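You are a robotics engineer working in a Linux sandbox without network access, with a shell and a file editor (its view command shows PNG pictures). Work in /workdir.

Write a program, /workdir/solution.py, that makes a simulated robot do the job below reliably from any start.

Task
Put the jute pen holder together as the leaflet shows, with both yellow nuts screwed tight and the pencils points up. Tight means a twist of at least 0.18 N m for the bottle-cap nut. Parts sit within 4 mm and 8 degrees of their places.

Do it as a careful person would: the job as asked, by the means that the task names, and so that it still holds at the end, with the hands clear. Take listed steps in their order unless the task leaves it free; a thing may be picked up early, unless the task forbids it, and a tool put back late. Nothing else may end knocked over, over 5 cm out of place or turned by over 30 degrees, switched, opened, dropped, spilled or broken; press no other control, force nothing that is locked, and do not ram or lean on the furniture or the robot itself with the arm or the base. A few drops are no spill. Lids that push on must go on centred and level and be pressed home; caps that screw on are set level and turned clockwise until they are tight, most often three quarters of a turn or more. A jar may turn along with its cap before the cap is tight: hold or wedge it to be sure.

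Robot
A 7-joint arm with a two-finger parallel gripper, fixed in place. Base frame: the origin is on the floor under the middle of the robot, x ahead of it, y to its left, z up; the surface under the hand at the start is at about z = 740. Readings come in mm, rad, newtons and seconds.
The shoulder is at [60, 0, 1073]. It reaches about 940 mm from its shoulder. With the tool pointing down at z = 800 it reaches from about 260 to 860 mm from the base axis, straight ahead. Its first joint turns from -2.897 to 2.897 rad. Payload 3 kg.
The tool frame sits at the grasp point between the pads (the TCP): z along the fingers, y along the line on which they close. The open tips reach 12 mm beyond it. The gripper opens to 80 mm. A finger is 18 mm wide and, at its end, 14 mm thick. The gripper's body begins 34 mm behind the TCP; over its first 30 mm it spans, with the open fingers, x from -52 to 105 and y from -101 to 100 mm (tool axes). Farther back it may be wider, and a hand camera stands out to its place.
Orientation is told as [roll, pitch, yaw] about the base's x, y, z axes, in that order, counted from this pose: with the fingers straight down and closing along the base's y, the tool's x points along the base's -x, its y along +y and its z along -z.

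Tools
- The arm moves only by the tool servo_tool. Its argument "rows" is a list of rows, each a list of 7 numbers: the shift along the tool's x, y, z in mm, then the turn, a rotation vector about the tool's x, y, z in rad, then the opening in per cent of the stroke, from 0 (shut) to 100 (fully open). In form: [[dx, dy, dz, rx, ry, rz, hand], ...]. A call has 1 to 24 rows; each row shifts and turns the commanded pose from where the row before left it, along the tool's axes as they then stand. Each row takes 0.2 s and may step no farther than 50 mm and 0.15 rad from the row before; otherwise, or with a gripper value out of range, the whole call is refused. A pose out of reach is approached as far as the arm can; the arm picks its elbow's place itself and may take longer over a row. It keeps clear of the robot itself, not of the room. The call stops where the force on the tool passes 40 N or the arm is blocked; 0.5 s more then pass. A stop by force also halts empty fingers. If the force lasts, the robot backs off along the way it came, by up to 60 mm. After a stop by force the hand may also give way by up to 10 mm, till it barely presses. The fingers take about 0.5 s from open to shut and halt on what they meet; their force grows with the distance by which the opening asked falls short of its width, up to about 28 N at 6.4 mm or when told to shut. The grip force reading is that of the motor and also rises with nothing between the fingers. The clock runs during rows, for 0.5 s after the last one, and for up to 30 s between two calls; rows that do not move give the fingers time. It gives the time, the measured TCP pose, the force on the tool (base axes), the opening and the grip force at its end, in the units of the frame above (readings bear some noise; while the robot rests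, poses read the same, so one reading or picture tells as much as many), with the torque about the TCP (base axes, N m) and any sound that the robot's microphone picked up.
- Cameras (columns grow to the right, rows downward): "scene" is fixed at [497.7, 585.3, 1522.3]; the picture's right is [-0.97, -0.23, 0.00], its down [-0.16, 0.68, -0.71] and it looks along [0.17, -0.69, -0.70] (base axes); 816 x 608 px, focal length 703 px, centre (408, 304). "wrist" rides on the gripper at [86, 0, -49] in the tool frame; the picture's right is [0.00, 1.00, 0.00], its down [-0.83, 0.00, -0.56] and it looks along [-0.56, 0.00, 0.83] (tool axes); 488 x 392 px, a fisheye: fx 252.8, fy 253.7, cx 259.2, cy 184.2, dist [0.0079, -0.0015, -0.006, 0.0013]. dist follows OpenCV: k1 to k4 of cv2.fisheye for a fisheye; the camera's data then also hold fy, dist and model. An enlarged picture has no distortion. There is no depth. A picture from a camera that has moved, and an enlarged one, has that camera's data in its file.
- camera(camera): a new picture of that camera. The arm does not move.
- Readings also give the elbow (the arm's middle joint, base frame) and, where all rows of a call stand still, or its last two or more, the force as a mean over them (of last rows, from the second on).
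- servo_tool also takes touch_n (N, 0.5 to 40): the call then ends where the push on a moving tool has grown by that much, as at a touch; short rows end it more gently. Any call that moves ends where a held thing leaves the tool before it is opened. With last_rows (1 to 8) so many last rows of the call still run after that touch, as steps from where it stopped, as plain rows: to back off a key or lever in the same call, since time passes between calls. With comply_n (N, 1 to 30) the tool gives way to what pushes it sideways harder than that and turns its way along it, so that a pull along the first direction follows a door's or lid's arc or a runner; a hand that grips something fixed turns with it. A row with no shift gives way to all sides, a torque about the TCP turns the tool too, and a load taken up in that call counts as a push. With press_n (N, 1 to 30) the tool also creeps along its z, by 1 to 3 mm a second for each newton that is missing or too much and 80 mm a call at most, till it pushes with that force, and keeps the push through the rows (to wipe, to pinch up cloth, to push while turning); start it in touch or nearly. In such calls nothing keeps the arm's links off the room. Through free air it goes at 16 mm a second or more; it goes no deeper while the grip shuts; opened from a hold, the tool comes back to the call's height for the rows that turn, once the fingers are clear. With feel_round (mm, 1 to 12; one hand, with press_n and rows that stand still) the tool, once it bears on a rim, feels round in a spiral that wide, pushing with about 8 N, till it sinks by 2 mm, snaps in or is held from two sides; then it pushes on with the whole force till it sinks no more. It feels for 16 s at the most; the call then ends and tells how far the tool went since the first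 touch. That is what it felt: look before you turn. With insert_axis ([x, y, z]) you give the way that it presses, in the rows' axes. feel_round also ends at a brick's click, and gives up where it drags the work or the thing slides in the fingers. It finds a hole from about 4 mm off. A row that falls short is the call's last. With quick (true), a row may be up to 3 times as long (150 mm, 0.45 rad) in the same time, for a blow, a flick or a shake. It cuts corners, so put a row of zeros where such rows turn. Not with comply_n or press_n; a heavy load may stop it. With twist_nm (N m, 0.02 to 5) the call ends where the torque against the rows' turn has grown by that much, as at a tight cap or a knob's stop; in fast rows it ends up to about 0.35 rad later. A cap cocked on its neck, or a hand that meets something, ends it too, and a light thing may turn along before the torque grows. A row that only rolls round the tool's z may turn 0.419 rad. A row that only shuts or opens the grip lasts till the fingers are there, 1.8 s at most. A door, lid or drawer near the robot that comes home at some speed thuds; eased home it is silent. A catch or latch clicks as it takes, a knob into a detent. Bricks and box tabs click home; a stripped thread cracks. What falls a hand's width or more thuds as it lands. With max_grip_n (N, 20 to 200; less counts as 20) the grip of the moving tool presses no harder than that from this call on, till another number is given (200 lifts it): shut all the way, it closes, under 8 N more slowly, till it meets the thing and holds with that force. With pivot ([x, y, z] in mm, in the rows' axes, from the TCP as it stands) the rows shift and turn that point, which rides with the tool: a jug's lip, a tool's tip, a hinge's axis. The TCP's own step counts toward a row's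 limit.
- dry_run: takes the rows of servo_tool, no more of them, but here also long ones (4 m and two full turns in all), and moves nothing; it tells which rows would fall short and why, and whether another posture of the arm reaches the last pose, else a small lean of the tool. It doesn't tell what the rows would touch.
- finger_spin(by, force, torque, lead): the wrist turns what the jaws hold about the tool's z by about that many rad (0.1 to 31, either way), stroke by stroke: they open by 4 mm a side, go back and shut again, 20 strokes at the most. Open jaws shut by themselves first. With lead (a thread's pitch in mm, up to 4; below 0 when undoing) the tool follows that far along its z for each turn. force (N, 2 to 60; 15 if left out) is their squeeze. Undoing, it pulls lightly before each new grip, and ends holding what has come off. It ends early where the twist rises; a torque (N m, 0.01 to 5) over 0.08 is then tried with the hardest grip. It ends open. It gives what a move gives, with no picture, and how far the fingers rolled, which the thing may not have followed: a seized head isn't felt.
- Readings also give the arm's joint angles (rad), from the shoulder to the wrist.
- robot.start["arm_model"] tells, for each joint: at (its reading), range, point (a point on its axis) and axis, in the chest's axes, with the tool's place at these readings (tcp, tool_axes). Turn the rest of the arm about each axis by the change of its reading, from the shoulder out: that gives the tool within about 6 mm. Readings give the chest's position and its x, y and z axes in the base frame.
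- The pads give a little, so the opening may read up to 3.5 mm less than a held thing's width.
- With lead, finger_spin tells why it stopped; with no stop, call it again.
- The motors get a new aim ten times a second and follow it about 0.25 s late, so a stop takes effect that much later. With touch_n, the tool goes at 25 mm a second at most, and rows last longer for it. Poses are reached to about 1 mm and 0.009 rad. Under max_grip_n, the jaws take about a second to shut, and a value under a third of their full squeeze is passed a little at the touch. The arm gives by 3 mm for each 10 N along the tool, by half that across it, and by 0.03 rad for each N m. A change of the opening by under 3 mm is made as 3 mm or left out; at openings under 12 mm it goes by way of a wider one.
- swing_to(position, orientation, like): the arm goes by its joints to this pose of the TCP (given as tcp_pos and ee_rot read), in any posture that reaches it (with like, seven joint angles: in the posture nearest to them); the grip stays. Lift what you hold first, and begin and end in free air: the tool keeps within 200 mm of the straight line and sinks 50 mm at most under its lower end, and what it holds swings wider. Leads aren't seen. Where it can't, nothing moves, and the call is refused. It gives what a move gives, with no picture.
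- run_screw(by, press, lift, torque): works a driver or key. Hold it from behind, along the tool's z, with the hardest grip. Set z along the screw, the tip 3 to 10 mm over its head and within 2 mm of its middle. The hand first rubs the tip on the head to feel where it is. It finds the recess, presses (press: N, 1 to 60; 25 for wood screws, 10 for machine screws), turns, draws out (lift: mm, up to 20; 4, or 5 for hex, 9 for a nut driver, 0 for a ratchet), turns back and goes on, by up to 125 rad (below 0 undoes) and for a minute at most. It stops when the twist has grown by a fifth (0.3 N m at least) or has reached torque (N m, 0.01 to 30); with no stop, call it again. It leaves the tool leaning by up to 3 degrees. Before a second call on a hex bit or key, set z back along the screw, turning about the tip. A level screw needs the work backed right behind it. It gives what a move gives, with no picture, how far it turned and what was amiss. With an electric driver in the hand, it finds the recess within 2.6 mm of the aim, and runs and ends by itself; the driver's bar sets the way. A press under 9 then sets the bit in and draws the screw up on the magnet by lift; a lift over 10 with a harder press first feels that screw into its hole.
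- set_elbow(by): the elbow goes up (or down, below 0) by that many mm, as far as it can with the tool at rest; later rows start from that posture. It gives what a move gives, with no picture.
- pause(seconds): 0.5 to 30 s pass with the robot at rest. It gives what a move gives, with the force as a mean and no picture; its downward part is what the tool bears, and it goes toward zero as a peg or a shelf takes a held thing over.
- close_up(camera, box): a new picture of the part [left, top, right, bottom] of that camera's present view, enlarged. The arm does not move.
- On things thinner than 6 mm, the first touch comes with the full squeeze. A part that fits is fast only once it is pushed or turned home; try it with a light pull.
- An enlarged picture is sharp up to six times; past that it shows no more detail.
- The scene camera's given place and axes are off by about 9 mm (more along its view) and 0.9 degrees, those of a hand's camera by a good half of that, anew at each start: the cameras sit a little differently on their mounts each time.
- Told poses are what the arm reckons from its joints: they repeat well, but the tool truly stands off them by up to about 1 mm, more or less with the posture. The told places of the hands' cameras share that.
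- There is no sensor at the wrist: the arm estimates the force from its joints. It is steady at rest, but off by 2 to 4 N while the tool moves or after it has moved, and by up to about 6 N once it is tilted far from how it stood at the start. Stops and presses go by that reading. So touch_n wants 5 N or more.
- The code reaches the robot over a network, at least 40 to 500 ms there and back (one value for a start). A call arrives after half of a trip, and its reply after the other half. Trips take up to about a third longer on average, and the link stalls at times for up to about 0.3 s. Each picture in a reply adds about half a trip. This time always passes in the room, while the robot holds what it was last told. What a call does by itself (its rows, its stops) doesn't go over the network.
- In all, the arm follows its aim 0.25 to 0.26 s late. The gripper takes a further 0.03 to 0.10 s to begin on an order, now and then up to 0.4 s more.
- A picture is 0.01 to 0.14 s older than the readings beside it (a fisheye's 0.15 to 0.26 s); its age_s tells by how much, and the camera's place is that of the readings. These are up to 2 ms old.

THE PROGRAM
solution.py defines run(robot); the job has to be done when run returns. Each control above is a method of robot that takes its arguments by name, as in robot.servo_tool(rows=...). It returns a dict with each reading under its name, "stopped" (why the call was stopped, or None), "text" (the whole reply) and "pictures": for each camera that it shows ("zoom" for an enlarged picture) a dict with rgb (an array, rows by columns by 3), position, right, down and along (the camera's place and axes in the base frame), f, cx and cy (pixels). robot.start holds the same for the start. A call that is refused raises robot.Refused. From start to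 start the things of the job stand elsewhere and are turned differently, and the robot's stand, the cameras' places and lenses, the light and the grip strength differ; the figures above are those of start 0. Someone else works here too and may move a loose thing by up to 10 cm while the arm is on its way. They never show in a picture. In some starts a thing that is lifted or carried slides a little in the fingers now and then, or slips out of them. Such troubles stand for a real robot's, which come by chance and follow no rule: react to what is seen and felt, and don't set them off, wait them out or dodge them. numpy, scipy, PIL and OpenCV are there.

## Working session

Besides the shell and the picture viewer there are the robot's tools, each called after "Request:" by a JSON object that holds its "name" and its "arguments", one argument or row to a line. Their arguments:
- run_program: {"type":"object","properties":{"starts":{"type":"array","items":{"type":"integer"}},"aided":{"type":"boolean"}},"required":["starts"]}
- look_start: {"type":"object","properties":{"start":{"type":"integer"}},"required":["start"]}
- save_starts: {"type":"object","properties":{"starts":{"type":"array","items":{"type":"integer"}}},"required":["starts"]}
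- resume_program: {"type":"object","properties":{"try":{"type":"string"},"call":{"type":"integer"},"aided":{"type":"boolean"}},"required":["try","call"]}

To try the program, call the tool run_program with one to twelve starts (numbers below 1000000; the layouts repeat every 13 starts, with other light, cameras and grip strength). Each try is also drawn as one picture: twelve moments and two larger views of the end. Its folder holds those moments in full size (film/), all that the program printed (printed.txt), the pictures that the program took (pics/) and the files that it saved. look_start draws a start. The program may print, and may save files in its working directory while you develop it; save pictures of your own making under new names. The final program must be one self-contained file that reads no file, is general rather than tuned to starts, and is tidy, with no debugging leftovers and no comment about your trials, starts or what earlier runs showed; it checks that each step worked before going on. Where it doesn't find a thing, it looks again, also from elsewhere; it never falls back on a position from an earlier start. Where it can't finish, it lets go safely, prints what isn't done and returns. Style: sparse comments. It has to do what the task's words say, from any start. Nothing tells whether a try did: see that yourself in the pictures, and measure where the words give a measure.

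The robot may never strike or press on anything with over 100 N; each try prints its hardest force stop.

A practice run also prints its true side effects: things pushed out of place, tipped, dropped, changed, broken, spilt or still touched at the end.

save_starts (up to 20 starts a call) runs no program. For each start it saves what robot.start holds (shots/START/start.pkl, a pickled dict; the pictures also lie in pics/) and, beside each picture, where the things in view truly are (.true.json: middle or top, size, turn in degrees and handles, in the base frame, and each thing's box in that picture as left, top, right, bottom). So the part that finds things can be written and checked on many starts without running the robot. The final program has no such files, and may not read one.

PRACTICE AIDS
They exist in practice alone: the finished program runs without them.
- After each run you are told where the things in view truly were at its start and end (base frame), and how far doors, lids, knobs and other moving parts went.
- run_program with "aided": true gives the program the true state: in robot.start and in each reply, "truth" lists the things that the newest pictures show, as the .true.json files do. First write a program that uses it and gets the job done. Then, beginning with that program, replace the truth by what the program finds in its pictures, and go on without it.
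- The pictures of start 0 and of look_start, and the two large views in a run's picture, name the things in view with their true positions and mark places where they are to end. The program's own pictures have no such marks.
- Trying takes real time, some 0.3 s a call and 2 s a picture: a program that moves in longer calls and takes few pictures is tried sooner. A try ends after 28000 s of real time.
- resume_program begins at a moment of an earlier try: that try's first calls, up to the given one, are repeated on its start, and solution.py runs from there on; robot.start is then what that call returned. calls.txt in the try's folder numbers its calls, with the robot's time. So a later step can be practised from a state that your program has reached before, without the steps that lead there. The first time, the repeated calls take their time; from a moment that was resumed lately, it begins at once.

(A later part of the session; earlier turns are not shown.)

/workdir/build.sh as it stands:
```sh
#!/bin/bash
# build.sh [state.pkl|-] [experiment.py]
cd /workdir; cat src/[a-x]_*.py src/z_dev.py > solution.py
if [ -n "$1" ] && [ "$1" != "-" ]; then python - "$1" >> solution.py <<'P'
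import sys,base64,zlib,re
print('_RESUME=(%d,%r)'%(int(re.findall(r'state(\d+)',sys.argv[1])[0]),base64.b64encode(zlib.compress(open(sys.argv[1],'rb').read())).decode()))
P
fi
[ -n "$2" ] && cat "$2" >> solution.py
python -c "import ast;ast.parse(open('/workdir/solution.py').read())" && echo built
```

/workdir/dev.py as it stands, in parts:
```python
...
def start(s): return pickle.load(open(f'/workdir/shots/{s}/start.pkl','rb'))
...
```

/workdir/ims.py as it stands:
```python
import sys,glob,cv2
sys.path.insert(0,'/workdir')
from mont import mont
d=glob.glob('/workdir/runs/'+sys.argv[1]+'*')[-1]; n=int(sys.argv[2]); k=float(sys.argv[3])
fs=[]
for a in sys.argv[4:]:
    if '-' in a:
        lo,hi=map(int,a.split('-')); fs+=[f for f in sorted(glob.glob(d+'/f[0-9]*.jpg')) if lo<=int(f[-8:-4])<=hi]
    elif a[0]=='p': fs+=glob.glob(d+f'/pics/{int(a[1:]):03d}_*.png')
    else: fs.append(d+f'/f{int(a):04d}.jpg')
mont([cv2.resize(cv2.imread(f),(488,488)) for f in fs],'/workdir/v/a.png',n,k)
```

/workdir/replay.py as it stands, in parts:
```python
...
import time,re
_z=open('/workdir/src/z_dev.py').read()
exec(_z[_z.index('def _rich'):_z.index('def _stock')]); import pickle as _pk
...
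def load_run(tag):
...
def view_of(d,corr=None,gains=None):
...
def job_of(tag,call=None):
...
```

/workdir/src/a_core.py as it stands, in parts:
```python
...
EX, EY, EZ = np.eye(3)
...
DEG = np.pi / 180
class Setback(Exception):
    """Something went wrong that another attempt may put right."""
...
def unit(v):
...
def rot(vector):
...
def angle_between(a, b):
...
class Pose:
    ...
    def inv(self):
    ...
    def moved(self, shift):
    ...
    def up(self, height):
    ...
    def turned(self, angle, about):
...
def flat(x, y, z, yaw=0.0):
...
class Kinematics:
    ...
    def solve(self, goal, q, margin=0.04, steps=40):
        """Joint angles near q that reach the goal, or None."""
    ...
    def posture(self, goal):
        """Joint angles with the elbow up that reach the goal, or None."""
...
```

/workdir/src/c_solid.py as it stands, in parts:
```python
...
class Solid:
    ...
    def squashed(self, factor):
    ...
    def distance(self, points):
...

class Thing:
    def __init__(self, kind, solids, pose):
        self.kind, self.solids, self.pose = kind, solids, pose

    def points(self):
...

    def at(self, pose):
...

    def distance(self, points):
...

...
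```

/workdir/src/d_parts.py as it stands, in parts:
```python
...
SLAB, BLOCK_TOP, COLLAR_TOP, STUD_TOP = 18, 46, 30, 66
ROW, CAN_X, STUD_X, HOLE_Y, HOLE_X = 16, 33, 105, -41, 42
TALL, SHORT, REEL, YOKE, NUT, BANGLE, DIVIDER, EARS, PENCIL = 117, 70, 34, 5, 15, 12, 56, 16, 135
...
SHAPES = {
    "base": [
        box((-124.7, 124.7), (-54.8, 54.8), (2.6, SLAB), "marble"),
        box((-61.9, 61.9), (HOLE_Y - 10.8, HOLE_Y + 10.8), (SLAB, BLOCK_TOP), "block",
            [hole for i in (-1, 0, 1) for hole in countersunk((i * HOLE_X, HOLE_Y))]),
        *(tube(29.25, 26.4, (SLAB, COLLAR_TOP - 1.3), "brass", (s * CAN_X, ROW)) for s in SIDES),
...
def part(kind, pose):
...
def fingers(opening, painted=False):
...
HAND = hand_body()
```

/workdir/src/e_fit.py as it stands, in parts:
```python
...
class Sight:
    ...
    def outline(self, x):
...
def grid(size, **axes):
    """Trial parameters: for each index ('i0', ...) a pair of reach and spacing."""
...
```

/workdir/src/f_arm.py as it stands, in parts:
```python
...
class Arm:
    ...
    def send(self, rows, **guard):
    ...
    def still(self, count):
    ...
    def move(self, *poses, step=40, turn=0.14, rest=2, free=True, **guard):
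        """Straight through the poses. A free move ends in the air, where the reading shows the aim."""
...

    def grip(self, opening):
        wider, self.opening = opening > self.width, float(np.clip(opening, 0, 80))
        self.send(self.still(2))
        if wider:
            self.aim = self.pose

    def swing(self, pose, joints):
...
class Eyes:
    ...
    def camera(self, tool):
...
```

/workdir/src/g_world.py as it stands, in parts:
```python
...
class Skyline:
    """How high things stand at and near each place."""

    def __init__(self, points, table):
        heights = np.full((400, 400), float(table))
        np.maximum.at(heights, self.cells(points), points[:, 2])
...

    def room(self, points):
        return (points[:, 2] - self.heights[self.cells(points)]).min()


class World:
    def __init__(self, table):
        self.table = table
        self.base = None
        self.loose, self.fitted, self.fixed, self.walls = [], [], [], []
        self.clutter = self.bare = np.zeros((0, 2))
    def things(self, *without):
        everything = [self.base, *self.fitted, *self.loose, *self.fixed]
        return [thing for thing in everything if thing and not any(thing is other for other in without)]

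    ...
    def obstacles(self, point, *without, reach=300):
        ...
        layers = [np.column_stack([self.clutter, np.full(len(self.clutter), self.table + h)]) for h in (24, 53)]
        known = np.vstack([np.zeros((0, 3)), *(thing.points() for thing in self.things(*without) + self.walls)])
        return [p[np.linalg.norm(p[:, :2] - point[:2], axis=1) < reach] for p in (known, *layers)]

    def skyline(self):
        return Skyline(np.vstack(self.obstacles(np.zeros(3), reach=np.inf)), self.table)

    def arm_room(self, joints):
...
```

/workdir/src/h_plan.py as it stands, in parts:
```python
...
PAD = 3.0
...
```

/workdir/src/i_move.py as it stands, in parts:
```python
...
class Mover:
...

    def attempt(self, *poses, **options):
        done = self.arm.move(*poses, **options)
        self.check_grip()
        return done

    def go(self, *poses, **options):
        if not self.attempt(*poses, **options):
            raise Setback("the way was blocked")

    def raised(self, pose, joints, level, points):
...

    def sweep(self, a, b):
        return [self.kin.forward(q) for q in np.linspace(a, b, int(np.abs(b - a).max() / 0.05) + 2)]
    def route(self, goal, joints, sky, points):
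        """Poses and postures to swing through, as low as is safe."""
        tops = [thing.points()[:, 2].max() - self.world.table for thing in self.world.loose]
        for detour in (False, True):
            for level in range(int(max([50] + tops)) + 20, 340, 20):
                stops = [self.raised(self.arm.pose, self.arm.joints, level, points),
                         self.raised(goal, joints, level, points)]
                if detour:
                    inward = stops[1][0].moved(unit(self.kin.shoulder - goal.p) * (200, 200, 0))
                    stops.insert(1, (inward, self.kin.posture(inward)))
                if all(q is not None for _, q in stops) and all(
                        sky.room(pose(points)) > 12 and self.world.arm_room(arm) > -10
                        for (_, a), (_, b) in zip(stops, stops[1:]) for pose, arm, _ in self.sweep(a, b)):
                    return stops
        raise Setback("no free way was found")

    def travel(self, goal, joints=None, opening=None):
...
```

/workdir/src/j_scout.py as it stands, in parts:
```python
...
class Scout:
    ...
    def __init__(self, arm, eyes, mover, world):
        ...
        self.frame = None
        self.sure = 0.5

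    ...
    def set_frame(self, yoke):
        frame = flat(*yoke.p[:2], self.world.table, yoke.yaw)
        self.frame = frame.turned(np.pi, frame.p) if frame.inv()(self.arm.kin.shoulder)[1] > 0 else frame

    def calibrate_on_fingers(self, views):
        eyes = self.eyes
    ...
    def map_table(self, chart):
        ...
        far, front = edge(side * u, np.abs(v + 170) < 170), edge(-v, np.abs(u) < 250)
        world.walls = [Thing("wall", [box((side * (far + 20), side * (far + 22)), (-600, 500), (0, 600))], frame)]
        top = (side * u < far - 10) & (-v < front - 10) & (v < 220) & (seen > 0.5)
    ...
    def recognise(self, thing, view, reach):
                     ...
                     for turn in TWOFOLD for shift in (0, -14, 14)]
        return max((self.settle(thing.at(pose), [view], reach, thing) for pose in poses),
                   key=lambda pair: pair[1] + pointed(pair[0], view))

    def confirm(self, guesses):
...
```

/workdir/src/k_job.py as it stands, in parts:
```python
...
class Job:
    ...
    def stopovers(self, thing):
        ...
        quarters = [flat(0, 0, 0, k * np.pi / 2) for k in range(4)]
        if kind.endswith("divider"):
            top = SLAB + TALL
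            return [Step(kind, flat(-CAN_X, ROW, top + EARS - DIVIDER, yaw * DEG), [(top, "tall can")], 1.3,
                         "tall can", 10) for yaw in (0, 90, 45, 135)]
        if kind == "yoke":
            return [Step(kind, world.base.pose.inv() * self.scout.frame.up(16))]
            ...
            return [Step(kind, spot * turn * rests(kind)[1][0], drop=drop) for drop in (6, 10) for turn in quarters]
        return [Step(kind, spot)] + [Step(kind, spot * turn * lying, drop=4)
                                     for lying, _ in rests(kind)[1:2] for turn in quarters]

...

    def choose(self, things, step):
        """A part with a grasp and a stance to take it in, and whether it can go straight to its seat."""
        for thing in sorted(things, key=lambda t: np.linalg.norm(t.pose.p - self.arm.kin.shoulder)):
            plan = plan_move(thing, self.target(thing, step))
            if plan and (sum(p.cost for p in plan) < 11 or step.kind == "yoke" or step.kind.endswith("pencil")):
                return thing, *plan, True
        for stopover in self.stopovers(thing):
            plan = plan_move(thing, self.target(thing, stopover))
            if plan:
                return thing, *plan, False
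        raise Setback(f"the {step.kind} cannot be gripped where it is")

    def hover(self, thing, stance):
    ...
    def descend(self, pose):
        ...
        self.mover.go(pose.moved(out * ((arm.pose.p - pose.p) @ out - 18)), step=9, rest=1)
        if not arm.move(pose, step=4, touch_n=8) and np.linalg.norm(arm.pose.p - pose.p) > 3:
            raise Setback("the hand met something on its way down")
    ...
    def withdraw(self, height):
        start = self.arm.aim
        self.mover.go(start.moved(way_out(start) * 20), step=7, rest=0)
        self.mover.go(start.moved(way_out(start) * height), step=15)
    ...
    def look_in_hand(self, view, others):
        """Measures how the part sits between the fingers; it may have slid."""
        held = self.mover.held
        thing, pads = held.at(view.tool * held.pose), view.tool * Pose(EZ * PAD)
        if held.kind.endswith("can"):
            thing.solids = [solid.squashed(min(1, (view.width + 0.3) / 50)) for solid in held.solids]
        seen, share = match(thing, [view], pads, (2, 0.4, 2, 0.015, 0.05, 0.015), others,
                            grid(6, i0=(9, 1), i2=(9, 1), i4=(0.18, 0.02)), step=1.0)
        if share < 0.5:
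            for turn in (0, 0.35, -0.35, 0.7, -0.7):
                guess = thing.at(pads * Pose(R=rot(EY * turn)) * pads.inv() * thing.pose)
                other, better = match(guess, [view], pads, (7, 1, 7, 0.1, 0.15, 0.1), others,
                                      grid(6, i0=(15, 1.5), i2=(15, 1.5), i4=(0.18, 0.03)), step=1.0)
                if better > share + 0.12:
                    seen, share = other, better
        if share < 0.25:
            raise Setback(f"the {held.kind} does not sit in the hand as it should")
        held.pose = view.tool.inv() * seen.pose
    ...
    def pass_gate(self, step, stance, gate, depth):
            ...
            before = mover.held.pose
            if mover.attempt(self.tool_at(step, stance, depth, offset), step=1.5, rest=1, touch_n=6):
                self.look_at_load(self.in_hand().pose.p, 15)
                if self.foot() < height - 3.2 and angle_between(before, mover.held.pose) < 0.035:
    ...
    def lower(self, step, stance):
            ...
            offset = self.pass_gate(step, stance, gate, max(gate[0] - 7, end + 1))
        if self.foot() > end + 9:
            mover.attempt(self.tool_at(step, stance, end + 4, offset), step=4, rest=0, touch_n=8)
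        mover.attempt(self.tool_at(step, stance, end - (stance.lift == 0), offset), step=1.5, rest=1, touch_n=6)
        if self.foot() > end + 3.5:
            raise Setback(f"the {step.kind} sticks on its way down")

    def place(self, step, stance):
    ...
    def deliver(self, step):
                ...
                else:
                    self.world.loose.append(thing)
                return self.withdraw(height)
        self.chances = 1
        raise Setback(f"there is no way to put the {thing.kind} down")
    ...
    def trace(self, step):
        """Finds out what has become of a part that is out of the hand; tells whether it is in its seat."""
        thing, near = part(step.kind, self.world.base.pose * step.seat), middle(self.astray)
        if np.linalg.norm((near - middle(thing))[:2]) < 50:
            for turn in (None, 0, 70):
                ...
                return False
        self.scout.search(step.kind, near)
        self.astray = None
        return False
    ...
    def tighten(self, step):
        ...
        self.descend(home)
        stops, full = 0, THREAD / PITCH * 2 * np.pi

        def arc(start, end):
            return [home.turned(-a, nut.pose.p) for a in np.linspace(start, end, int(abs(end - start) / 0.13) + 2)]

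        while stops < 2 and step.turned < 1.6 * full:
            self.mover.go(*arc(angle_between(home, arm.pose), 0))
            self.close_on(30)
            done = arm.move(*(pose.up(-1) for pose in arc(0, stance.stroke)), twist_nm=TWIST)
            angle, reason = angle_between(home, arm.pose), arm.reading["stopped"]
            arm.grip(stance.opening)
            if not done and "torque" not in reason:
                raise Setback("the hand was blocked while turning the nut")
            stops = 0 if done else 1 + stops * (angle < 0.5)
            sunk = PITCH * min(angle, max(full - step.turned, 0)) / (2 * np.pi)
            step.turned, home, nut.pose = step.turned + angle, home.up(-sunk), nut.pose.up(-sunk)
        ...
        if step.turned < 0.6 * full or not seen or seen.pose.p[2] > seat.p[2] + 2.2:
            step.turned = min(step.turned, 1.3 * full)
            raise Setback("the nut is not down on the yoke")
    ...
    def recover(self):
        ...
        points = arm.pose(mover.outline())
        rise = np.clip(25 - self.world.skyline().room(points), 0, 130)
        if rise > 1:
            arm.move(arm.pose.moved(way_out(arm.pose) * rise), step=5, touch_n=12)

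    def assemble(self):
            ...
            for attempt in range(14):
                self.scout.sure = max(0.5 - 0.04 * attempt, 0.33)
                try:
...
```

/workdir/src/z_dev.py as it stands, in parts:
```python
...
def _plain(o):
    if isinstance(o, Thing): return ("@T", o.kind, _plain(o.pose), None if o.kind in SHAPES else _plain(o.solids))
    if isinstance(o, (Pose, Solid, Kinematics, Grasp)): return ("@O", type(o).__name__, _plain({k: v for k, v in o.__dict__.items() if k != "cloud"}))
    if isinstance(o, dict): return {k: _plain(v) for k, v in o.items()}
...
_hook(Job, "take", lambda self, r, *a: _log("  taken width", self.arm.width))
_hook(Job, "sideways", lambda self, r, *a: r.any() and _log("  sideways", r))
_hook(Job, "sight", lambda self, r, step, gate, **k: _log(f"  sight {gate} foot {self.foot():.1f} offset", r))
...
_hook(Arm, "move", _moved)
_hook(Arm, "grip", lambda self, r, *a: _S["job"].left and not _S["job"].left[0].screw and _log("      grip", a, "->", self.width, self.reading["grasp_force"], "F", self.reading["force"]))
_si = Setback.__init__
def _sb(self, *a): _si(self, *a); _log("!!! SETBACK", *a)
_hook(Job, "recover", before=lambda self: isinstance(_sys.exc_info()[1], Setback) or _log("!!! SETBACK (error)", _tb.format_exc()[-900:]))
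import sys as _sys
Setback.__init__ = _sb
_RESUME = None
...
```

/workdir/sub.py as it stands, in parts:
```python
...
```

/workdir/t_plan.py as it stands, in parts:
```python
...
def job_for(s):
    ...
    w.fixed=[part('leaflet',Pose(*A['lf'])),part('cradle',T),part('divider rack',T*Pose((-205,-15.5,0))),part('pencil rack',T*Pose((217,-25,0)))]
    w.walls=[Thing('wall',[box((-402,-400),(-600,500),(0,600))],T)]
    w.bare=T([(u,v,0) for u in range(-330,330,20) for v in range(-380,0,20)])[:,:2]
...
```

View /workdir/shots/12/pics/000_scene.png

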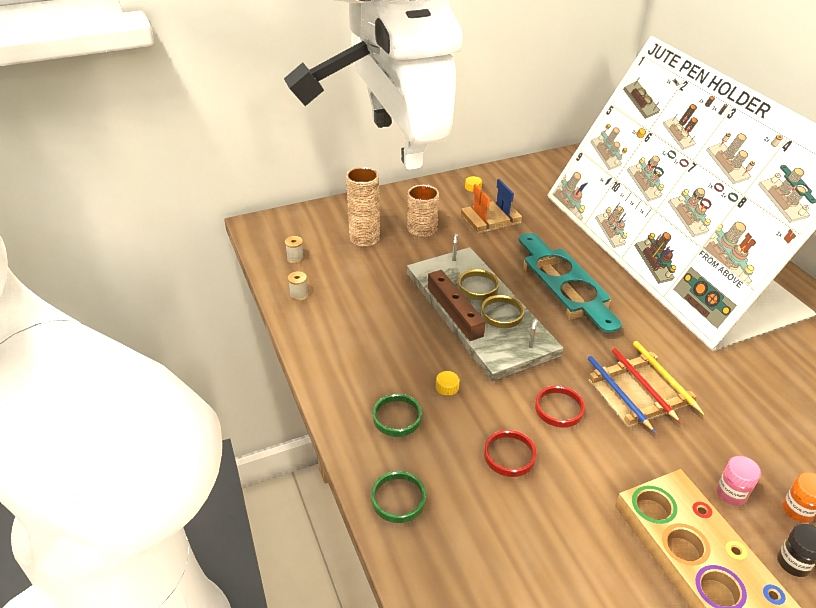

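```bash
cd /workdir && cp -r src src_bak2 && python - <<'E'
from sub import sub
# ---- arm
sub('f_arm.py','''    def grip(self, opening):
        wider, self.opening = opening > self.width, float(np.clip(opening, 0, 80))
        self.send(self.still(2))
        if wider:
            self.aim = self.pose
''','''    def feel(self, pose, step, push, rest=1):
        """Towards a pose till the push has grown by so much."""
        return self.move(pose, step=step, rest=rest, free=False, touch_n=push)

    def grip(self, opening):
        self.opening = float(np.clip(opening, 0, 80))
        if not self.send(self.still(2)):
            self.aim = self.pose
''')
# ---- world
sub('g_world.py','''        known = np.vstack([np.zeros((0, 3)), *(thing.points() for thing in self.things(*without) + self.walls)])
        return [p[np.linalg.norm(p[:, :2] - point[:2], axis=1) < reach] for p in (known, *layers)]

    def skyline(self):
        return Skyline(np.vstack(self.obstacles(np.zeros(3), reach=np.inf)), self.table)
''','''        known = np.vstack([np.zeros((0, 3)), *(thing.points() for thing in self.things(*without) + self.walls)])
        return [p[np.linalg.norm(p[:, :2] - point[:2], axis=1) < reach] for p in (known, *layers)]

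    def skyline(self):
        return Skyline(np.vstack(self.obstacles(np.zeros(3), *self.walls, reach=np.inf)), self.table, self.walls)
''')
sub('g_world.py','''        known = np.vstack([np.zeros((0, 3)), *(thing.points() for thing in self.things(*without) + self.walls)])
''','''        things = [thing for thing in self.things(*without) + self.walls if thing not in without]
        known = np.vstack([np.zeros((0, 3)), *(thing.points() for thing in things)])
''')
sub('g_world.py','''        return [thing for thing in everything if thing and not any(thing is other for other in without)]''','''        return [thing for thing in everything if thing and thing not in without]''')
sub('g_world.py','''    def __init__(self, points, table):
        heights''','''    def __init__(self, points, table, walls):
        self.walls = walls
        heights''')
sub('g_world.py','''    def room(self, points):
        return (points[:, 2] - self.heights[self.cells(points)]).min()
''','''    def headroom(self, points):
        return (points[:, 2] - self.heights[self.cells(points)]).min()

    def room(self, points):
        return min([self.headroom(points)] + [wall.distance(points).min() + 6 for wall in self.walls])
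''')
sub('j_scout.py','side * (far + 22)','side * (far + 60)')
# ---- mover
sub('i_move.py','''        """Poses and postures to swing through, as low as is safe."""
        tops = [thing.points()[:, 2].max() - self.world.table for thing in self.world.loose]
        for detour in (False, True):
            for level in range(int(max([50] + tops)) + 20, 340, 20):
                stops = [self.raised(self.arm.pose, self.arm.joints, level, points),
                         self.raised(goal, joints, level, points)]
                if detour:
                    inward = stops[1][0].moved(unit(self.kin.shoulder - goal.p) * (200, 200, 0))
                    stops.insert(1, (inward, self.kin.posture(inward)))
                if all(q is not None for _, q in stops) and all(
                        sky.room(pose(points)) > 12 and self.world.arm_room(arm) > -10
                        for (_, a), (_, b) in zip(stops, stops[1:]) for pose, arm, _ in self.sweep(a, b)):
                    return stops
        raise Setback("no free way was found")
''','''        """Poses and postures to swing through: the lowest safe way, or else the roomiest."""
        tops = [thing.points()[:, 2].max() - self.world.table for thing in self.world.loose]
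        best, most = None, 0
        for detours in ((), (1,), (0,), (0, 1)):
            for level in range(int(max([50] + tops)) + 20, 340, 20):
                ends = [self.raised(self.arm.pose, self.arm.joints, level, points),
                        self.raised(goal, joints, level, points)]
                stops = [ends[0], *(self.inward(*ends[i]) for i in detours), ends[1]]
                if all(q is not None for _, q in stops):
                    room = min(min(sky.room(pose(points)), self.world.arm_room(arm) + 22)
                               for (_, a), (_, b) in zip(stops, stops[1:]) for pose, arm, _ in self.sweep(a, b))
                    if room > 12:
                        return stops
                    if room > most + 1:
                        best, most = stops, room
        if not best:
            raise Setback("no free way was found")
        return best
''')
sub('i_move.py','''    def sweep(self, a, b):''','''    def inward(self, pose, joints):
        """The pose drawn towards the middle of the bench."""
        pose = pose.moved(unit(self.world.middle - pose.p) * (130, 130, 0))
        return pose, None if joints is None else self.kin.solve(pose, joints)

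    def sweep(self, a, b):''')
sub('g_world.py','''        self.base = None
''','''        self.base, self.middle = None, np.array([450.0, 0.0, table])
''')
sub('j_scout.py','''if frame.inv()(self.arm.kin.shoulder)[1] > 0 else frame
''','''if frame.inv()(self.arm.kin.shoulder)[1] > 0 else frame
        self.world.middle = self.frame((0, -230, 0))
''')
sub('i_move.py','''    def attempt(self, *poses, **options):
        done = self.arm.move(*poses, **options)
        self.check_grip()
        return done

    def go(self, *poses, **options):
        if not self.attempt(*poses, **options):
            raise Setback("the way was blocked")
''','''    def feel(self, *args):
        done = self.arm.feel(*args)
        self.check_grip()
        return done

    def go(self, *poses, **options):
        done = self.arm.move(*poses, **options)
        self.check_grip()
        if not done:
            raise Setback("the way was blocked")
''')
# ---- scout
sub('j_scout.py','''        return max((self.settle(thing.at(pose), [view], reach, thing) for pose in poses),
                   key=lambda pair: pair[1] + pointed(pair[0], view))
''','''        seen, share = max((self.settle(thing.at(pose), [view], reach, thing) for pose in poses),
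                          key=lambda pair: pair[1] + pointed(pair[0], view))
        for angle in ROUND[::6] if share < 0.75 else ():
            guess = seen.at(thing.pose.moved(rot(EZ * angle) @ EX * 2 * reach))
            other, better = self.settle(guess, [view], reach, thing)
            if better > share + 0.1:
                seen, share = other, better
        return seen, share
''')
sub('j_scout.py','self.sure = 0.5','self.sure = 0.55')
# ---- job
sub('k_job.py','''        if kind.endswith("divider"):
            top = SLAB + TALL
            return [Step(kind, flat(-CAN_X, ROW, top + EARS - DIVIDER, yaw * DEG), [(top, "tall can")], 1.3,
                         "tall can", 10) for yaw in (0, 90, 45, 135)]
''','')
sub('k_job.py','''        return [Step(kind, spot)] + [Step(kind, spot * turn * lying, drop=4)
                                     for lying, _ in rests(kind)[1:2] for turn in quarters]''','''        return [Step(kind, spot * flat(0, 0, 0, k * np.pi / 4)) for k in range(4 if kind.endswith("divider") else 1)
                ] + [Step(kind, spot * turn * lying, drop=4) for lying, _ in rests(kind)[1:2] for turn in quarters]''')
sub('k_job.py','''    def choose(self, things, step):
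        """A part with a grasp and a stance to take it in, and whether it can go straight to its seat."""
        for thing in sorted(things, key=lambda t: np.linalg.norm(t.pose.p - self.arm.kin.shoulder)):
            plan = plan_move(thing, self.target(thing, step))
            if plan and (sum(p.cost for p in plan) < 11 or step.kind == "yoke" or step.kind.endswith("pencil")):
                return thing, *plan, True
        for stopover in self.stopovers(thing):
            plan = plan_move(thing, self.target(thing, stopover))
            if plan:
                return thing, *plan, False
        raise Setback(f"the {step.kind} cannot be gripped where it is")
''','''    def plan_aside(self, thing):
        plans = (plan_move(thing, self.target(thing, stopover)) for stopover in self.stopovers(thing))
        return next((plan for plan in plans if plan), None)

    def blockers(self, thing):
        """The loose parts that keep the hand from a part, the likeliest first."""
        world = self.world
        loose, world.loose = world.loose, [thing]
        plan = self.plan_aside(thing)
        world.loose = loose
        room = {other: clearance(HAND + fingers(plan[1].opening), plan[1].pose, other.points())
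                for other in loose if plan and other is not thing}
        return sorted((other for other in room if room[other] < 5), key=room.get)

    def choose(self, things, step):
        """A part with a grasp and a stance to take it in, and whether it can go straight to its seat."""
        awkward = []
        for thing in sorted(things, key=lambda t: np.linalg.norm(t.pose.p - self.arm.kin.shoulder)):
            plan = plan_move(thing, self.target(thing, step))
            if plan and (sum(p.cost for p in plan) < 11 or thing.parked or step.kind.endswith(("yoke", "pencil"))):
                return thing, *plan, True
            awkward += [(thing, *plan, True)] if plan else []
        plan = self.plan_aside(thing)
        if plan:
            return thing, *plan, False
        if awkward:
            return awkward[0]
        for other in self.blockers(thing):
            plan = self.plan_aside(other)
            if plan:
                return other, *plan, False
        raise Setback(f"the {step.kind} cannot be gripped where it is")
''')
sub('c_solid.py','''class Thing:
    def __init__''','''class Thing:
    parked = False

    def __init__''')
sub('k_job.py','''        if not arm.move(pose, step=4, touch_n=8) and''','''        if not arm.feel(pose, 4, 8, 2) and''')
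sub('k_job.py','''        start = self.arm.aim
        self.mover.go(start.moved(way_out(start) * 20), step=7, rest=0)''','''        start = self.arm.pose
        self.mover.go(start.moved(way_out(start) * 20), step=7, rest=0, free=False)''')
sub('k_job.py','''        held = self.mover.held
        thing, pads = held.at(view.tool * held.pose), view.tool * Pose(EZ * PAD)
        if held.kind.endswith("can"):
            thing.solids = [solid.squashed(min(1, (view.width + 0.3) / 50)) for solid in held.solids]
        seen, share = match(thing, [view], pads, (2, 0.4, 2, 0.015, 0.05, 0.015), others,
                            grid(6, i0=(9, 1), i2=(9, 1), i4=(0.18, 0.02)), step=1.0)
        if share < 0.5:
            for turn in (0, 0.35, -0.35, 0.7, -0.7):
                guess = thing.at(pads * Pose(R=rot(EY * turn)) * pads.inv() * thing.pose)
                other, better = match(guess, [view], pads, (7, 1, 7, 0.1, 0.15, 0.1), others,
                                      grid(6, i0=(15, 1.5), i2=(15, 1.5), i4=(0.18, 0.03)), step=1.0)
                if better > share + 0.12:
                    seen, share = other, better
        if share < 0.25:
''','''        held, across, up = self.mover.held, view.tool.R[:, 1], way_out(view.tool)
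        thing = held.at(view.tool * held.pose)
        pads = Pose(view.tool(EZ * PAD), np.column_stack([np.cross(across, up), across, up]))
        if held.kind.endswith("can"):
            thing.solids = [solid.squashed(min(1, (view.width + 0.3) / 50)) for solid in held.solids]
        # One camera tells little of depth, so a part is taken to have sunk straight down unless more shows.
        shift, turn = (1, 0.02) if held.kind == "yoke" else (0.05, 0.002)
        seen, share = match(thing, [view], pads, (shift, 0.4, 3, 0.01, turn, 0.01), others,
                            grid(6, i2=(12, 0.5)), (1.5, 1.0, 0.8), 1.0)
        for turn in (0, 0.35, -0.35, 0.7, -0.7):
            if share < (0.45 if turn else 0.85):
                guess = thing.at(pads * Pose(R=rot(EY * turn)) * pads.inv() * thing.pose)
                other, better = match(guess, [view], pads, (5, 0.6, 5, 0.03, 0.1, 0.03), others,
                                      grid(6, i0=(14, 1.4), i2=(14, 1.4), i4=(0.18, 0.02)), step=1.0)
                if better > share + 0.12:
                    seen, share = other, better
        if share < 0.2:
''')
sub('k_job.py','''            if mover.attempt(self.tool_at(step, stance, depth, offset), step=1.5, rest=1, touch_n=6):
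                self.look_at_load''','''            mover.feel(self.tool_at(step, stance, depth, offset), 1.5, 6)
            if self.foot() < height - 3.2:
                self.look_at_load''')
sub('k_job.py','''        if self.foot() > end + 9:
            mover.attempt(self.tool_at(step, stance, end + 4, offset), step=4, rest=0, touch_n=8)
        mover.attempt(self.tool_at(step, stance, end - (stance.lift == 0), offset), step=1.5, rest=1, touch_n=6)
        if self.foot() > end + 3.5:
            raise Setback(f"the {step.kind} sticks on its way down")
''','''        if not step.gates:
            mover.go(self.tool_at(step, stance, end + 6), step=6)
        for _ in range(4):
            if self.foot() > end + 9:
                mover.feel(self.arm.pose.up(end + 4 - self.foot()), 4, 8, 0)
            mover.feel(self.arm.pose.up(end - (stance.lift == 0) - self.foot()), 1.5, 6)
            if self.foot() < end + 3.5:
                return
        if self.chances > 1 or not step.gates:
            raise Setback(f"the {step.kind} sticks on its way down")
''')
sub('k_job.py','''                else:
                    self.world.loose.append(thing)
                return''','''                else:
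                    thing.parked = True
                    self.world.loose.append(thing)
                return''')
sub('k_job.py','''        thing, near = part(step.kind, self.world.base.pose * step.seat), middle(self.astray)
        if np.linalg.norm((near - middle(thing))[:2]) < 50:''','''        thing, near = part(step.kind, self.world.base.pose * step.seat), middle(self.astray)
        if self.astray.kind == step.kind and np.linalg.norm((near - middle(thing))[:2]) < 50:''')
sub('k_job.py','''        self.scout.search(step.kind, near)
        self.astray = None''','''        self.scout.search(self.astray.kind, near)
        self.astray = None''')
sub('k_job.py','''        stops, full = 0, THREAD / PITCH * 2 * np.pi

        def arc(start, end):
            return [home.turned(-a, nut.pose.p) for a in np.linspace(start, end, int(abs(end - start) / 0.13) + 2)]

        while stops < 2 and step.turned < 1.6 * full:
            self.mover.go(*arc(angle_between(home, arm.pose), 0))
            self.close_on(30)
            done = arm.move(*(pose.up(-1) for pose in arc(0, stance.stroke)), twist_nm=TWIST)
            angle, reason = angle_between(home, arm.pose), arm.reading["stopped"]
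            arm.grip(stance.opening)
            if not done and "torque" not in reason:
                raise Setback("the hand was blocked while turning the nut")
            stops = 0 if done else 1 + stops * (angle < 0.5)
''','''        firm, full = 0, THREAD / PITCH * 2 * np.pi

        def arc(start, end):
            return [home.turned(-a, nut.pose.p) for a in np.linspace(start, end, int(abs(end - start) / 0.145) + 2)]

        while firm < 2 and step.turned < 2 * full:
            if angle_between(home, arm.pose) > 0.05:
                self.mover.go(*arc(angle_between(home, arm.aim), 0)[1:], turn=0.149, rest=1)
            if np.linalg.norm((arm.pose.p - home.p)[:2]) > 0.9:
                self.mover.go(home, rest=1)
            self.close_on(30)
            done = arm.move(*(pose.up(-1) for pose in arc(0, stance.stroke)[1:]), turn=0.149, free=False, twist_nm=TWIST)
            angle, loaded = angle_between(home, arm.pose), arm.reading
            arm.grip(stance.opening)
            if not done and "torque" not in loaded["stopped"]:
                raise Setback("the hand was blocked while turning the nut")
            twist = loaded["torque"][2] - arm.reading["torque"][2]
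            firm += step.turned + angle > 0.8 * full and (twist > 0.2 or not done and angle < 0.6)
''')
sub('k_job.py','''step.turned = min(step.turned, 1.3 * full)''','''step.turned = min(step.turned, 1.5 * full)''')
sub('k_job.py','''        rise = np.clip(25 - self.world.skyline().room(points), 0, 130)
        if rise > 1:
            arm.move(arm.pose.moved(way_out(arm.pose) * rise), step=5, touch_n=12)''','''        rise = np.clip(25 - self.world.skyline().headroom(points), 0, 130)
        if rise > 1:
            arm.move(arm.pose.moved(way_out(arm.pose) * rise), step=5, touch_n=12)''')
sub('k_job.py','self.scout.sure = max(0.5 - 0.04 * attempt, 0.33)','self.scout.sure = max(0.55 - 0.03 * attempt, 0.4)')
E
grep -n "attempt(" src/*.py; sed -i 's/box((-402,-400)/box((-440,-400)/' t_plan.py; OMP_NUM_THREADS=1 timeout 500 python t_plan.py 9 12 4
```

```text
layout 12
  strokes c2.1 140 tilt 10 rm 4.4 1.9s
  nut             STOPOVER  6.0s c 0.6 w50 [ 0  0 51] t25 |hd  87 roll  0 op64 rm21.8 sl 43 c0.4 | None
  strokes c2.5 120 tilt -20 rm 4.0 1.7s
layout 4
  yoke              0.4s c 4.6 w32 [79  0  9] t-0 |hd-177 roll -5 op46 rm 1.0 sl  7 c7.0 | hd-180 rm10.1 l0 c0.3
  strokes c2.1 140 tilt 10 rm 4.4 1.8s
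  strokes c5.3 60 tilt -20 rm 4.0 3.4s
  orange divider  STOPOVER  1.9s c 1.0 w50 [ 0  0 51] t32 |hd  93 roll  0 op64 rm10.7 sl 27 c0.8 | None
```

```bash
cd /workdir && python - <<'E'
from sub import sub
sub('z_dev.py','''_hook(Arm, "grip", lambda self, r, *a: _S["job"].left and not _S["job"].left[0].screw and _log("      grip", a, "->", self.width, self.reading["grasp_force"], "F", self.reading["force"]))''','''def _gripped(self, r, *a):
    job = _S["job"]
    _log("      grip", a, "->", self.width, self.reading["grasp_force"], "F", self.reading["force"], *(("T", self.reading["torque"], "off", self.pose.p - self.aim.p) if job.left and job.left[0].screw else ()))
    if job.left and job.left[0].screw and a[0] > 30 and "truth" in self.robot.start:
        rep = self.robot.camera(camera="wrist")
        _log("        nuts", [(t["centre"], t["yaw"], t["tilt"]) for t in rep["truth"] if "nut" in t["name"] or "base" in t["name"]])
_hook(Arm, "grip", _gripped)''')
sub('z_dev.py','''def _sb(self, *a): _si(self, *a); _log("!!! SETBACK", *a)''','''def _sb(self, *a):
    _si(self, *a); _log("!!! SETBACK", *a)
    n = len(_S["job"].left); _S[n] = _S.get(n, 0) + 1
    if _S[n] > 7 or _S["clock"] > 2700: raise KeyboardInterrupt("dev abort")''')
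sub('z_dev.py','''_hook(Job, "sideways"''','''_hook(Job, "blockers", lambda self, r, *a: _log("  blockers", [t.kind for t in r]))
_hook(Job, "sideways"''')
sub('z_dev.py','''    if isinstance(o, Thing): return ("@T", o.kind, _plain(o.pose), None if o.kind in SHAPES else _plain(o.solids))''','''    if isinstance(o, Thing): return ("@T", o.kind, _plain(o.pose), None if o.kind in SHAPES else _plain(o.solids))
    if isinstance(o, Step): return None''')
E
./build.sh && sed -n '/def tighten/,/return True/p' src/k_job.py && sed -n '/def lower/,/def place/p' src/k_job.py && OMP_NUM_THREADS=1 python - <<'E'
exec(open('/workdir/replay.py').read())
job=job_of('017_start4',371); w=job.world; arm=job.arm; m=job.mover
w.middle=job.scout.frame((0,-230,0))
step=job.left[0]; st=job.target(job.in_hand(),step).stance(job.grasp); goal=job.tool_at(step,st,108)
t=time.time(); r=m.route(goal,arm.kin.solve(goal,st.joints),w.skyline(),m.outline()); print([p.p for p,q in r],time.time()-t)
# replay in-hand looks with the new estimator
def others_of(os_): return [Thing(k,SHAPES[k],Pose(p,R)) for k,p,R in os_ if k in SHAPES]
for tag in ('017_start0','017_start4'):
    V,F=load_run(tag); dr=None; seen=set(); n=0
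    for call,kind,(p,R),(fp,fR),sigma,others,a,k in F:
        if tuple(sigma)[:2]==(10,10): dr=None
        if tuple(sigma)[:2]!=(2,0.4): continue
        v=view_of(V[call])
        if dr is None: dr=v.tool.inv()*Pose(p,R); m.held=part(kind,dr); n=0
        n+=1
        if n>4: continue
        shares=[]; _m=match
        def match(*a,**k):
            r=_m(*a,**k); shares.append(round(r[1],2)); return r
        job.look_in_hand(v,others_of(others)); match=_m
        d=(v.tool*m.held.pose).p-(v.tool*dr).p
        print(tag[-1],call,kind,shares,d.round(1),round(np.degrees(angle_between(dr,m.held.pose)),1))
E
```

```text
built
    def tighten(self, step):
        """Turns the last nut down its stud, stroke by stroke, till the twist stops it twice running."""
        arm, nut, seat = self.arm, self.world.fitted[-1], self.world.base.pose * step.seat
        stance = plan_strokes(arm.kin, self.world, nut, seat)
        if not stance:
            raise Setback("there is no room to turn the nut")
        stance.pose = nut.pose * seat.inv() * stance.pose
        home = self.hover(nut, stance)
        if home is None:
            self.scout.find_base()
            raise Setback("the nut is not to be seen on its stud")
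        self.descend(home)
        firm, full = 0, THREAD / PITCH * 2 * np.pi

        def arc(start, end):
            return [home.turned(-a, nut.pose.p) for a in np.linspace(start, end, int(abs(end - start) / 0.145) + 2)]

        while firm < 2 and step.turned < 2 * full:
            if angle_between(home, arm.pose) > 0.05:
                self.mover.go(*arc(angle_between(home, arm.aim), 0)[1:], turn=0.149, rest=1)
            if np.linalg.norm((arm.pose.p - home.p)[:2]) > 0.9:
                self.mover.go(home, rest=1)
            self.close_on(30)
            done = arm.move(*(pose.up(-1) for pose in arc(0, stance.stroke)[1:]), turn=0.149, free=False, twist_nm=TWIST)
            angle, loaded = angle_between(home, arm.pose), arm.reading
            arm.grip(stance.opening)
            if not done and "torque" not in loaded["stopped"]:
                raise Setback("the hand was blocked while turning the nut")
            twist = loaded["torque"][2] - arm.reading["torque"][2]
            firm += step.turned + angle > 0.8 * full and (twist > 0.2 or not done and angle < 0.6)
            sunk = PITCH * min(angle, max(full - step.turned, 0)) / (2 * np.pi)
            step.turned, home, nut.pose = step.turned + angle, home.up(-sunk), nut.pose.up(-sunk)
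        self.withdraw(50)
        seen = self.inspect(nut.at(Pose((*nut.pose.p[:2], seat.p[2]))))
        if step.turned < 0.6 * full or not seen or seen.pose.p[2] > seat.p[2] + 2.2:
            step.turned = min(step.turned, 1.5 * full)
            raise Setback("the nut is not down on the yoke")
        nut.pose = self.world.base.pose * step.seat
        return True
    def lower(self, step, stance):
        """Brings the part from above into its seat, or as near to it as the hand can follow."""
        mover, offset, end = self.mover, np.zeros(3), step.seat.p[2] + stance.lift
        for gate in step.gates:
            if self.foot() > gate[0] + 20:
                mover.go(self.tool_at(step, stance, gate[0] + (15 if gate is step.gates[0] else 8), offset), step=6)
            offset = self.pass_gate(step, stance, gate, max(gate[0] - 7, end + 1))
        if not step.gates:
            mover.go(self.tool_at(step, stance, end + 6), step=6)
        for _ in range(4):
            if self.foot() > end + 9:
                mover.feel(self.arm.pose.up(end + 4 - self.foot()), 4, 8, 0)
            mover.feel(self.arm.pose.up(end - (stance.lift == 0) - self.foot()), 1.5, 6)
            if self.foot() < end + 3.5:
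                return
        if self.chances > 1 or not step.gates:
            raise Setback(f"the {step.kind} sticks on its way down")

    def place(self, step, stance):
[array([185. , 744.6, 929. ]), array([439.699, 656.87 , 914.277])] 0.061818599700927734
0 75 short can [0.87] [-0.   0.1 -0.8] 0.2
0 77 short can [0.9] [-0.   0.2 -0.8] 0.3
0 81 short can [0.88] [ 0.   0.2 -0.8] 0.3
0 108 tall can [0.97] [-0.   0.4 -0.4] 0.2
0 110 tall can [0.94] [-0.   0.4 -0.4] 0.2
0 114 tall can [0.93] [ 0.   0.4 -0.4] 0.2
0 133 reel [0.84, 0.81] [-0.   0.1 -0. ] 0.0
0 135 reel [0.8, 0.77] [-0.  -0.  -0.1] 0.1
0 139 reel [0.83, 0.79] [-0.  -0.1 -0.2] 0.3
0 160 reel [0.92] [ 0.  -0.  -0.1] 0.0
0 162 reel [0.9] [-0.  -0.  -0.1] 0.0
0 166 reel [0.9] [-0.  -0.  -0.1] 0.0
0 187 yoke [0.69, 0.71] [-2.1 -1.8 -0.2] 0.2
0 189 yoke [0.64, 0.72] [-2.8 -2.4 -0.1] 0.2
0 193 yoke [0.6, 0.6] [-2.5 -2.1 -0.2] 0.2
0 195 yoke [0.64, 0.75] [-1.7 -1.3 -0.2] 0.1
0 220 nut [0.96] [0. 0. 0.] 0.1
0 222 nut [0.96] [-0. -0. -0.] 0.1
0 227 nut [0.91] [-0. -0.  0.] 0.0
0 232 nut [0.94] [-0.  -0.1  0. ] 0.0
0 444 nut [0.95] [-0.   0.1  0.2] 0.0
0 446 nut [0.89] [0.  0.1 0.1] 0.0
0 451 nut [0.89] [0.  0.1 0.1] 0.0
0 455 nut [0.71, 0.76] [0.  0.1 0.3] 0.1
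0 549 red bangle [0.86] [0.  0.  0.4] 0.1
0 551 red bangle [0.81, 0.83] [ 0.  -0.   0.4] 0.3
0 555 red bangle [0.72, 0.75] [ 0.  -0.   0.4] 0.4
0 576 green bangle [0.86] [-0.   0.   0.6] 0.3
0 578 green bangle [0.7, 0.73] [-0.  -0.   0.9] 0.1
0 582 green bangle [0.55, 0.62] [-0.2  0.   0.2] 0.3
0 603 green bangle [0.86] [ 0.  -0.   0.3] 0.2
0 605 green bangle [0.8, 0.83] [ 0.  -0.   0.3] 0.3
0 609 green bangle [0.72, 0.81] [ 0.  -0.   0.3] 0.2
0 630 red bangle [0.78, 0.77] [-0.2  0.   0.1] 0.4
0 632 red bangle [0.67, 0.66] [-0.1  0.   0.2] 0.2
0 636 red bangle [0.55, 0.57] [-0.1 -0.  -0.5] 0.3
0 657 orange divider [0.87] [-0.  0.  2.] 0.1
0 659 orange divider [0.9] [ 0. -0.  2.] 0.0
0 663 orange divider [0.88] [0.  0.  1.7] 0.1
0 686 blue divider [0.93] [-0.3  0.   0.2] 0.3
0 688 blue divider [0.89] [-0.4  0.   0.2] 0.4
0 692 blue divider [0.79, 0.77] [-0.4 -0.   0.2] 0.4
0 694 blue divider [0.63, 0.62] [-0.4 -0.   0.1] 0.5
0 718 red pencil [0.77, 0.79] [0.1 0.  0. ] 0.0
0 720 red pencil [0.77, 0.71] [-0.2 -0.2 -0.1] 0.3
0 725 red pencil [0.75, 0.7] [-0.4 -0.4 -0. ] 0.5
0 730 red pencil [0.68, 0.66] [-0.4 -0.4 -0.1] 0.5
0 756 yellow pencil [0.83, 0.85] [ 0.  -0.   0.1] 0.1
0 758 yellow pencil [0.81, 0.8] [-0.   0.   0.2] 0.0
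0 763 yellow pencil [0.79, 0.77] [-0.   0.1  0.1] 0.1
0 767 yellow pencil [0.77, 0.76] [-0.1  0.2 -0.1] 0.2
0 788 blue pencil [0.75, 0.74] [0.  0.  0.2] 0.1
0 790 blue pencil [0.79, 0.79] [ 0. -0. -0.] 0.0
0 795 blue pencil [0.74, 0.74] [ 0.  -0.1 -0.2] 0.1
0 799 blue pencil [0.72, 0.74] [-0.  -0.1 -0.3] 0.1
4 66 short can [0.92] [-0.2  0.2 -1.1] 0.3
4 68 short can [0.94] [-0.3  0.2 -1.1] 0.6
4 72 short can [0.95] [-0.4  0.2 -1.2] 0.7
4 89 tall can [0.98] [ 0.5 -0.1 -1.1] 0.2
4 91 tall can [0.99] [ 0.6  0.1 -1.1] 0.3
4 95 tall can [0.98] [ 0.7  0.3 -1.1] 0.4
4 114 reel [0.8, 0.78] [-0.  -0.2  0. ] 0.1
4 116 reel [0.8, 0.79] [-0.  -0.2 -0. ] 0.2
4 120 reel [0.81, 0.81] [ 0.  -0.3  0. ] 0.2
4 126 reel [0.8, 0.8] [ 0.  -0.2  0.1] 0.1
4 158 reel [0.79, 0.82] [ 0.1 -0.  -0.1] 0.0
4 160 reel [0.81, 0.83] [ 0.2 -0.  -0.1] 0.1
4 164 reel [0.82, 0.81] [ 0.2 -0.  -0.1] 0.0
4 169 reel [0.81, 0.82] [ 0.1  0.  -0.1] 0.1
4 196 yoke [0.74, 0.73] [-0.2  0.3 -0.6] 0.6
4 198 yoke [0.76, 0.76] [-0.1  0.2 -0.6] 0.6
4 202 yoke [0.8, 0.8] [-0.1  0.3 -0.7] 0.7
4 204 yoke [0.79, 0.79] [-0.1  0.2 -0.7] 0.6
4 233 nut [0.97] [ 0.1 -0.1 -0. ] 0.1
4 235 nut [0.94] [ 0.2 -0.1 -0.1] 0.1
4 240 nut [0.93] [ 0.2 -0.1 -0.1] 0.1
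4 245 nut [0.93] [ 0.2 -0.1 -0.1] 0.1
```

```bash
cd /workdir && python ims.py 017_start0 3 1 61 674 686
```

```text
(no output)
```

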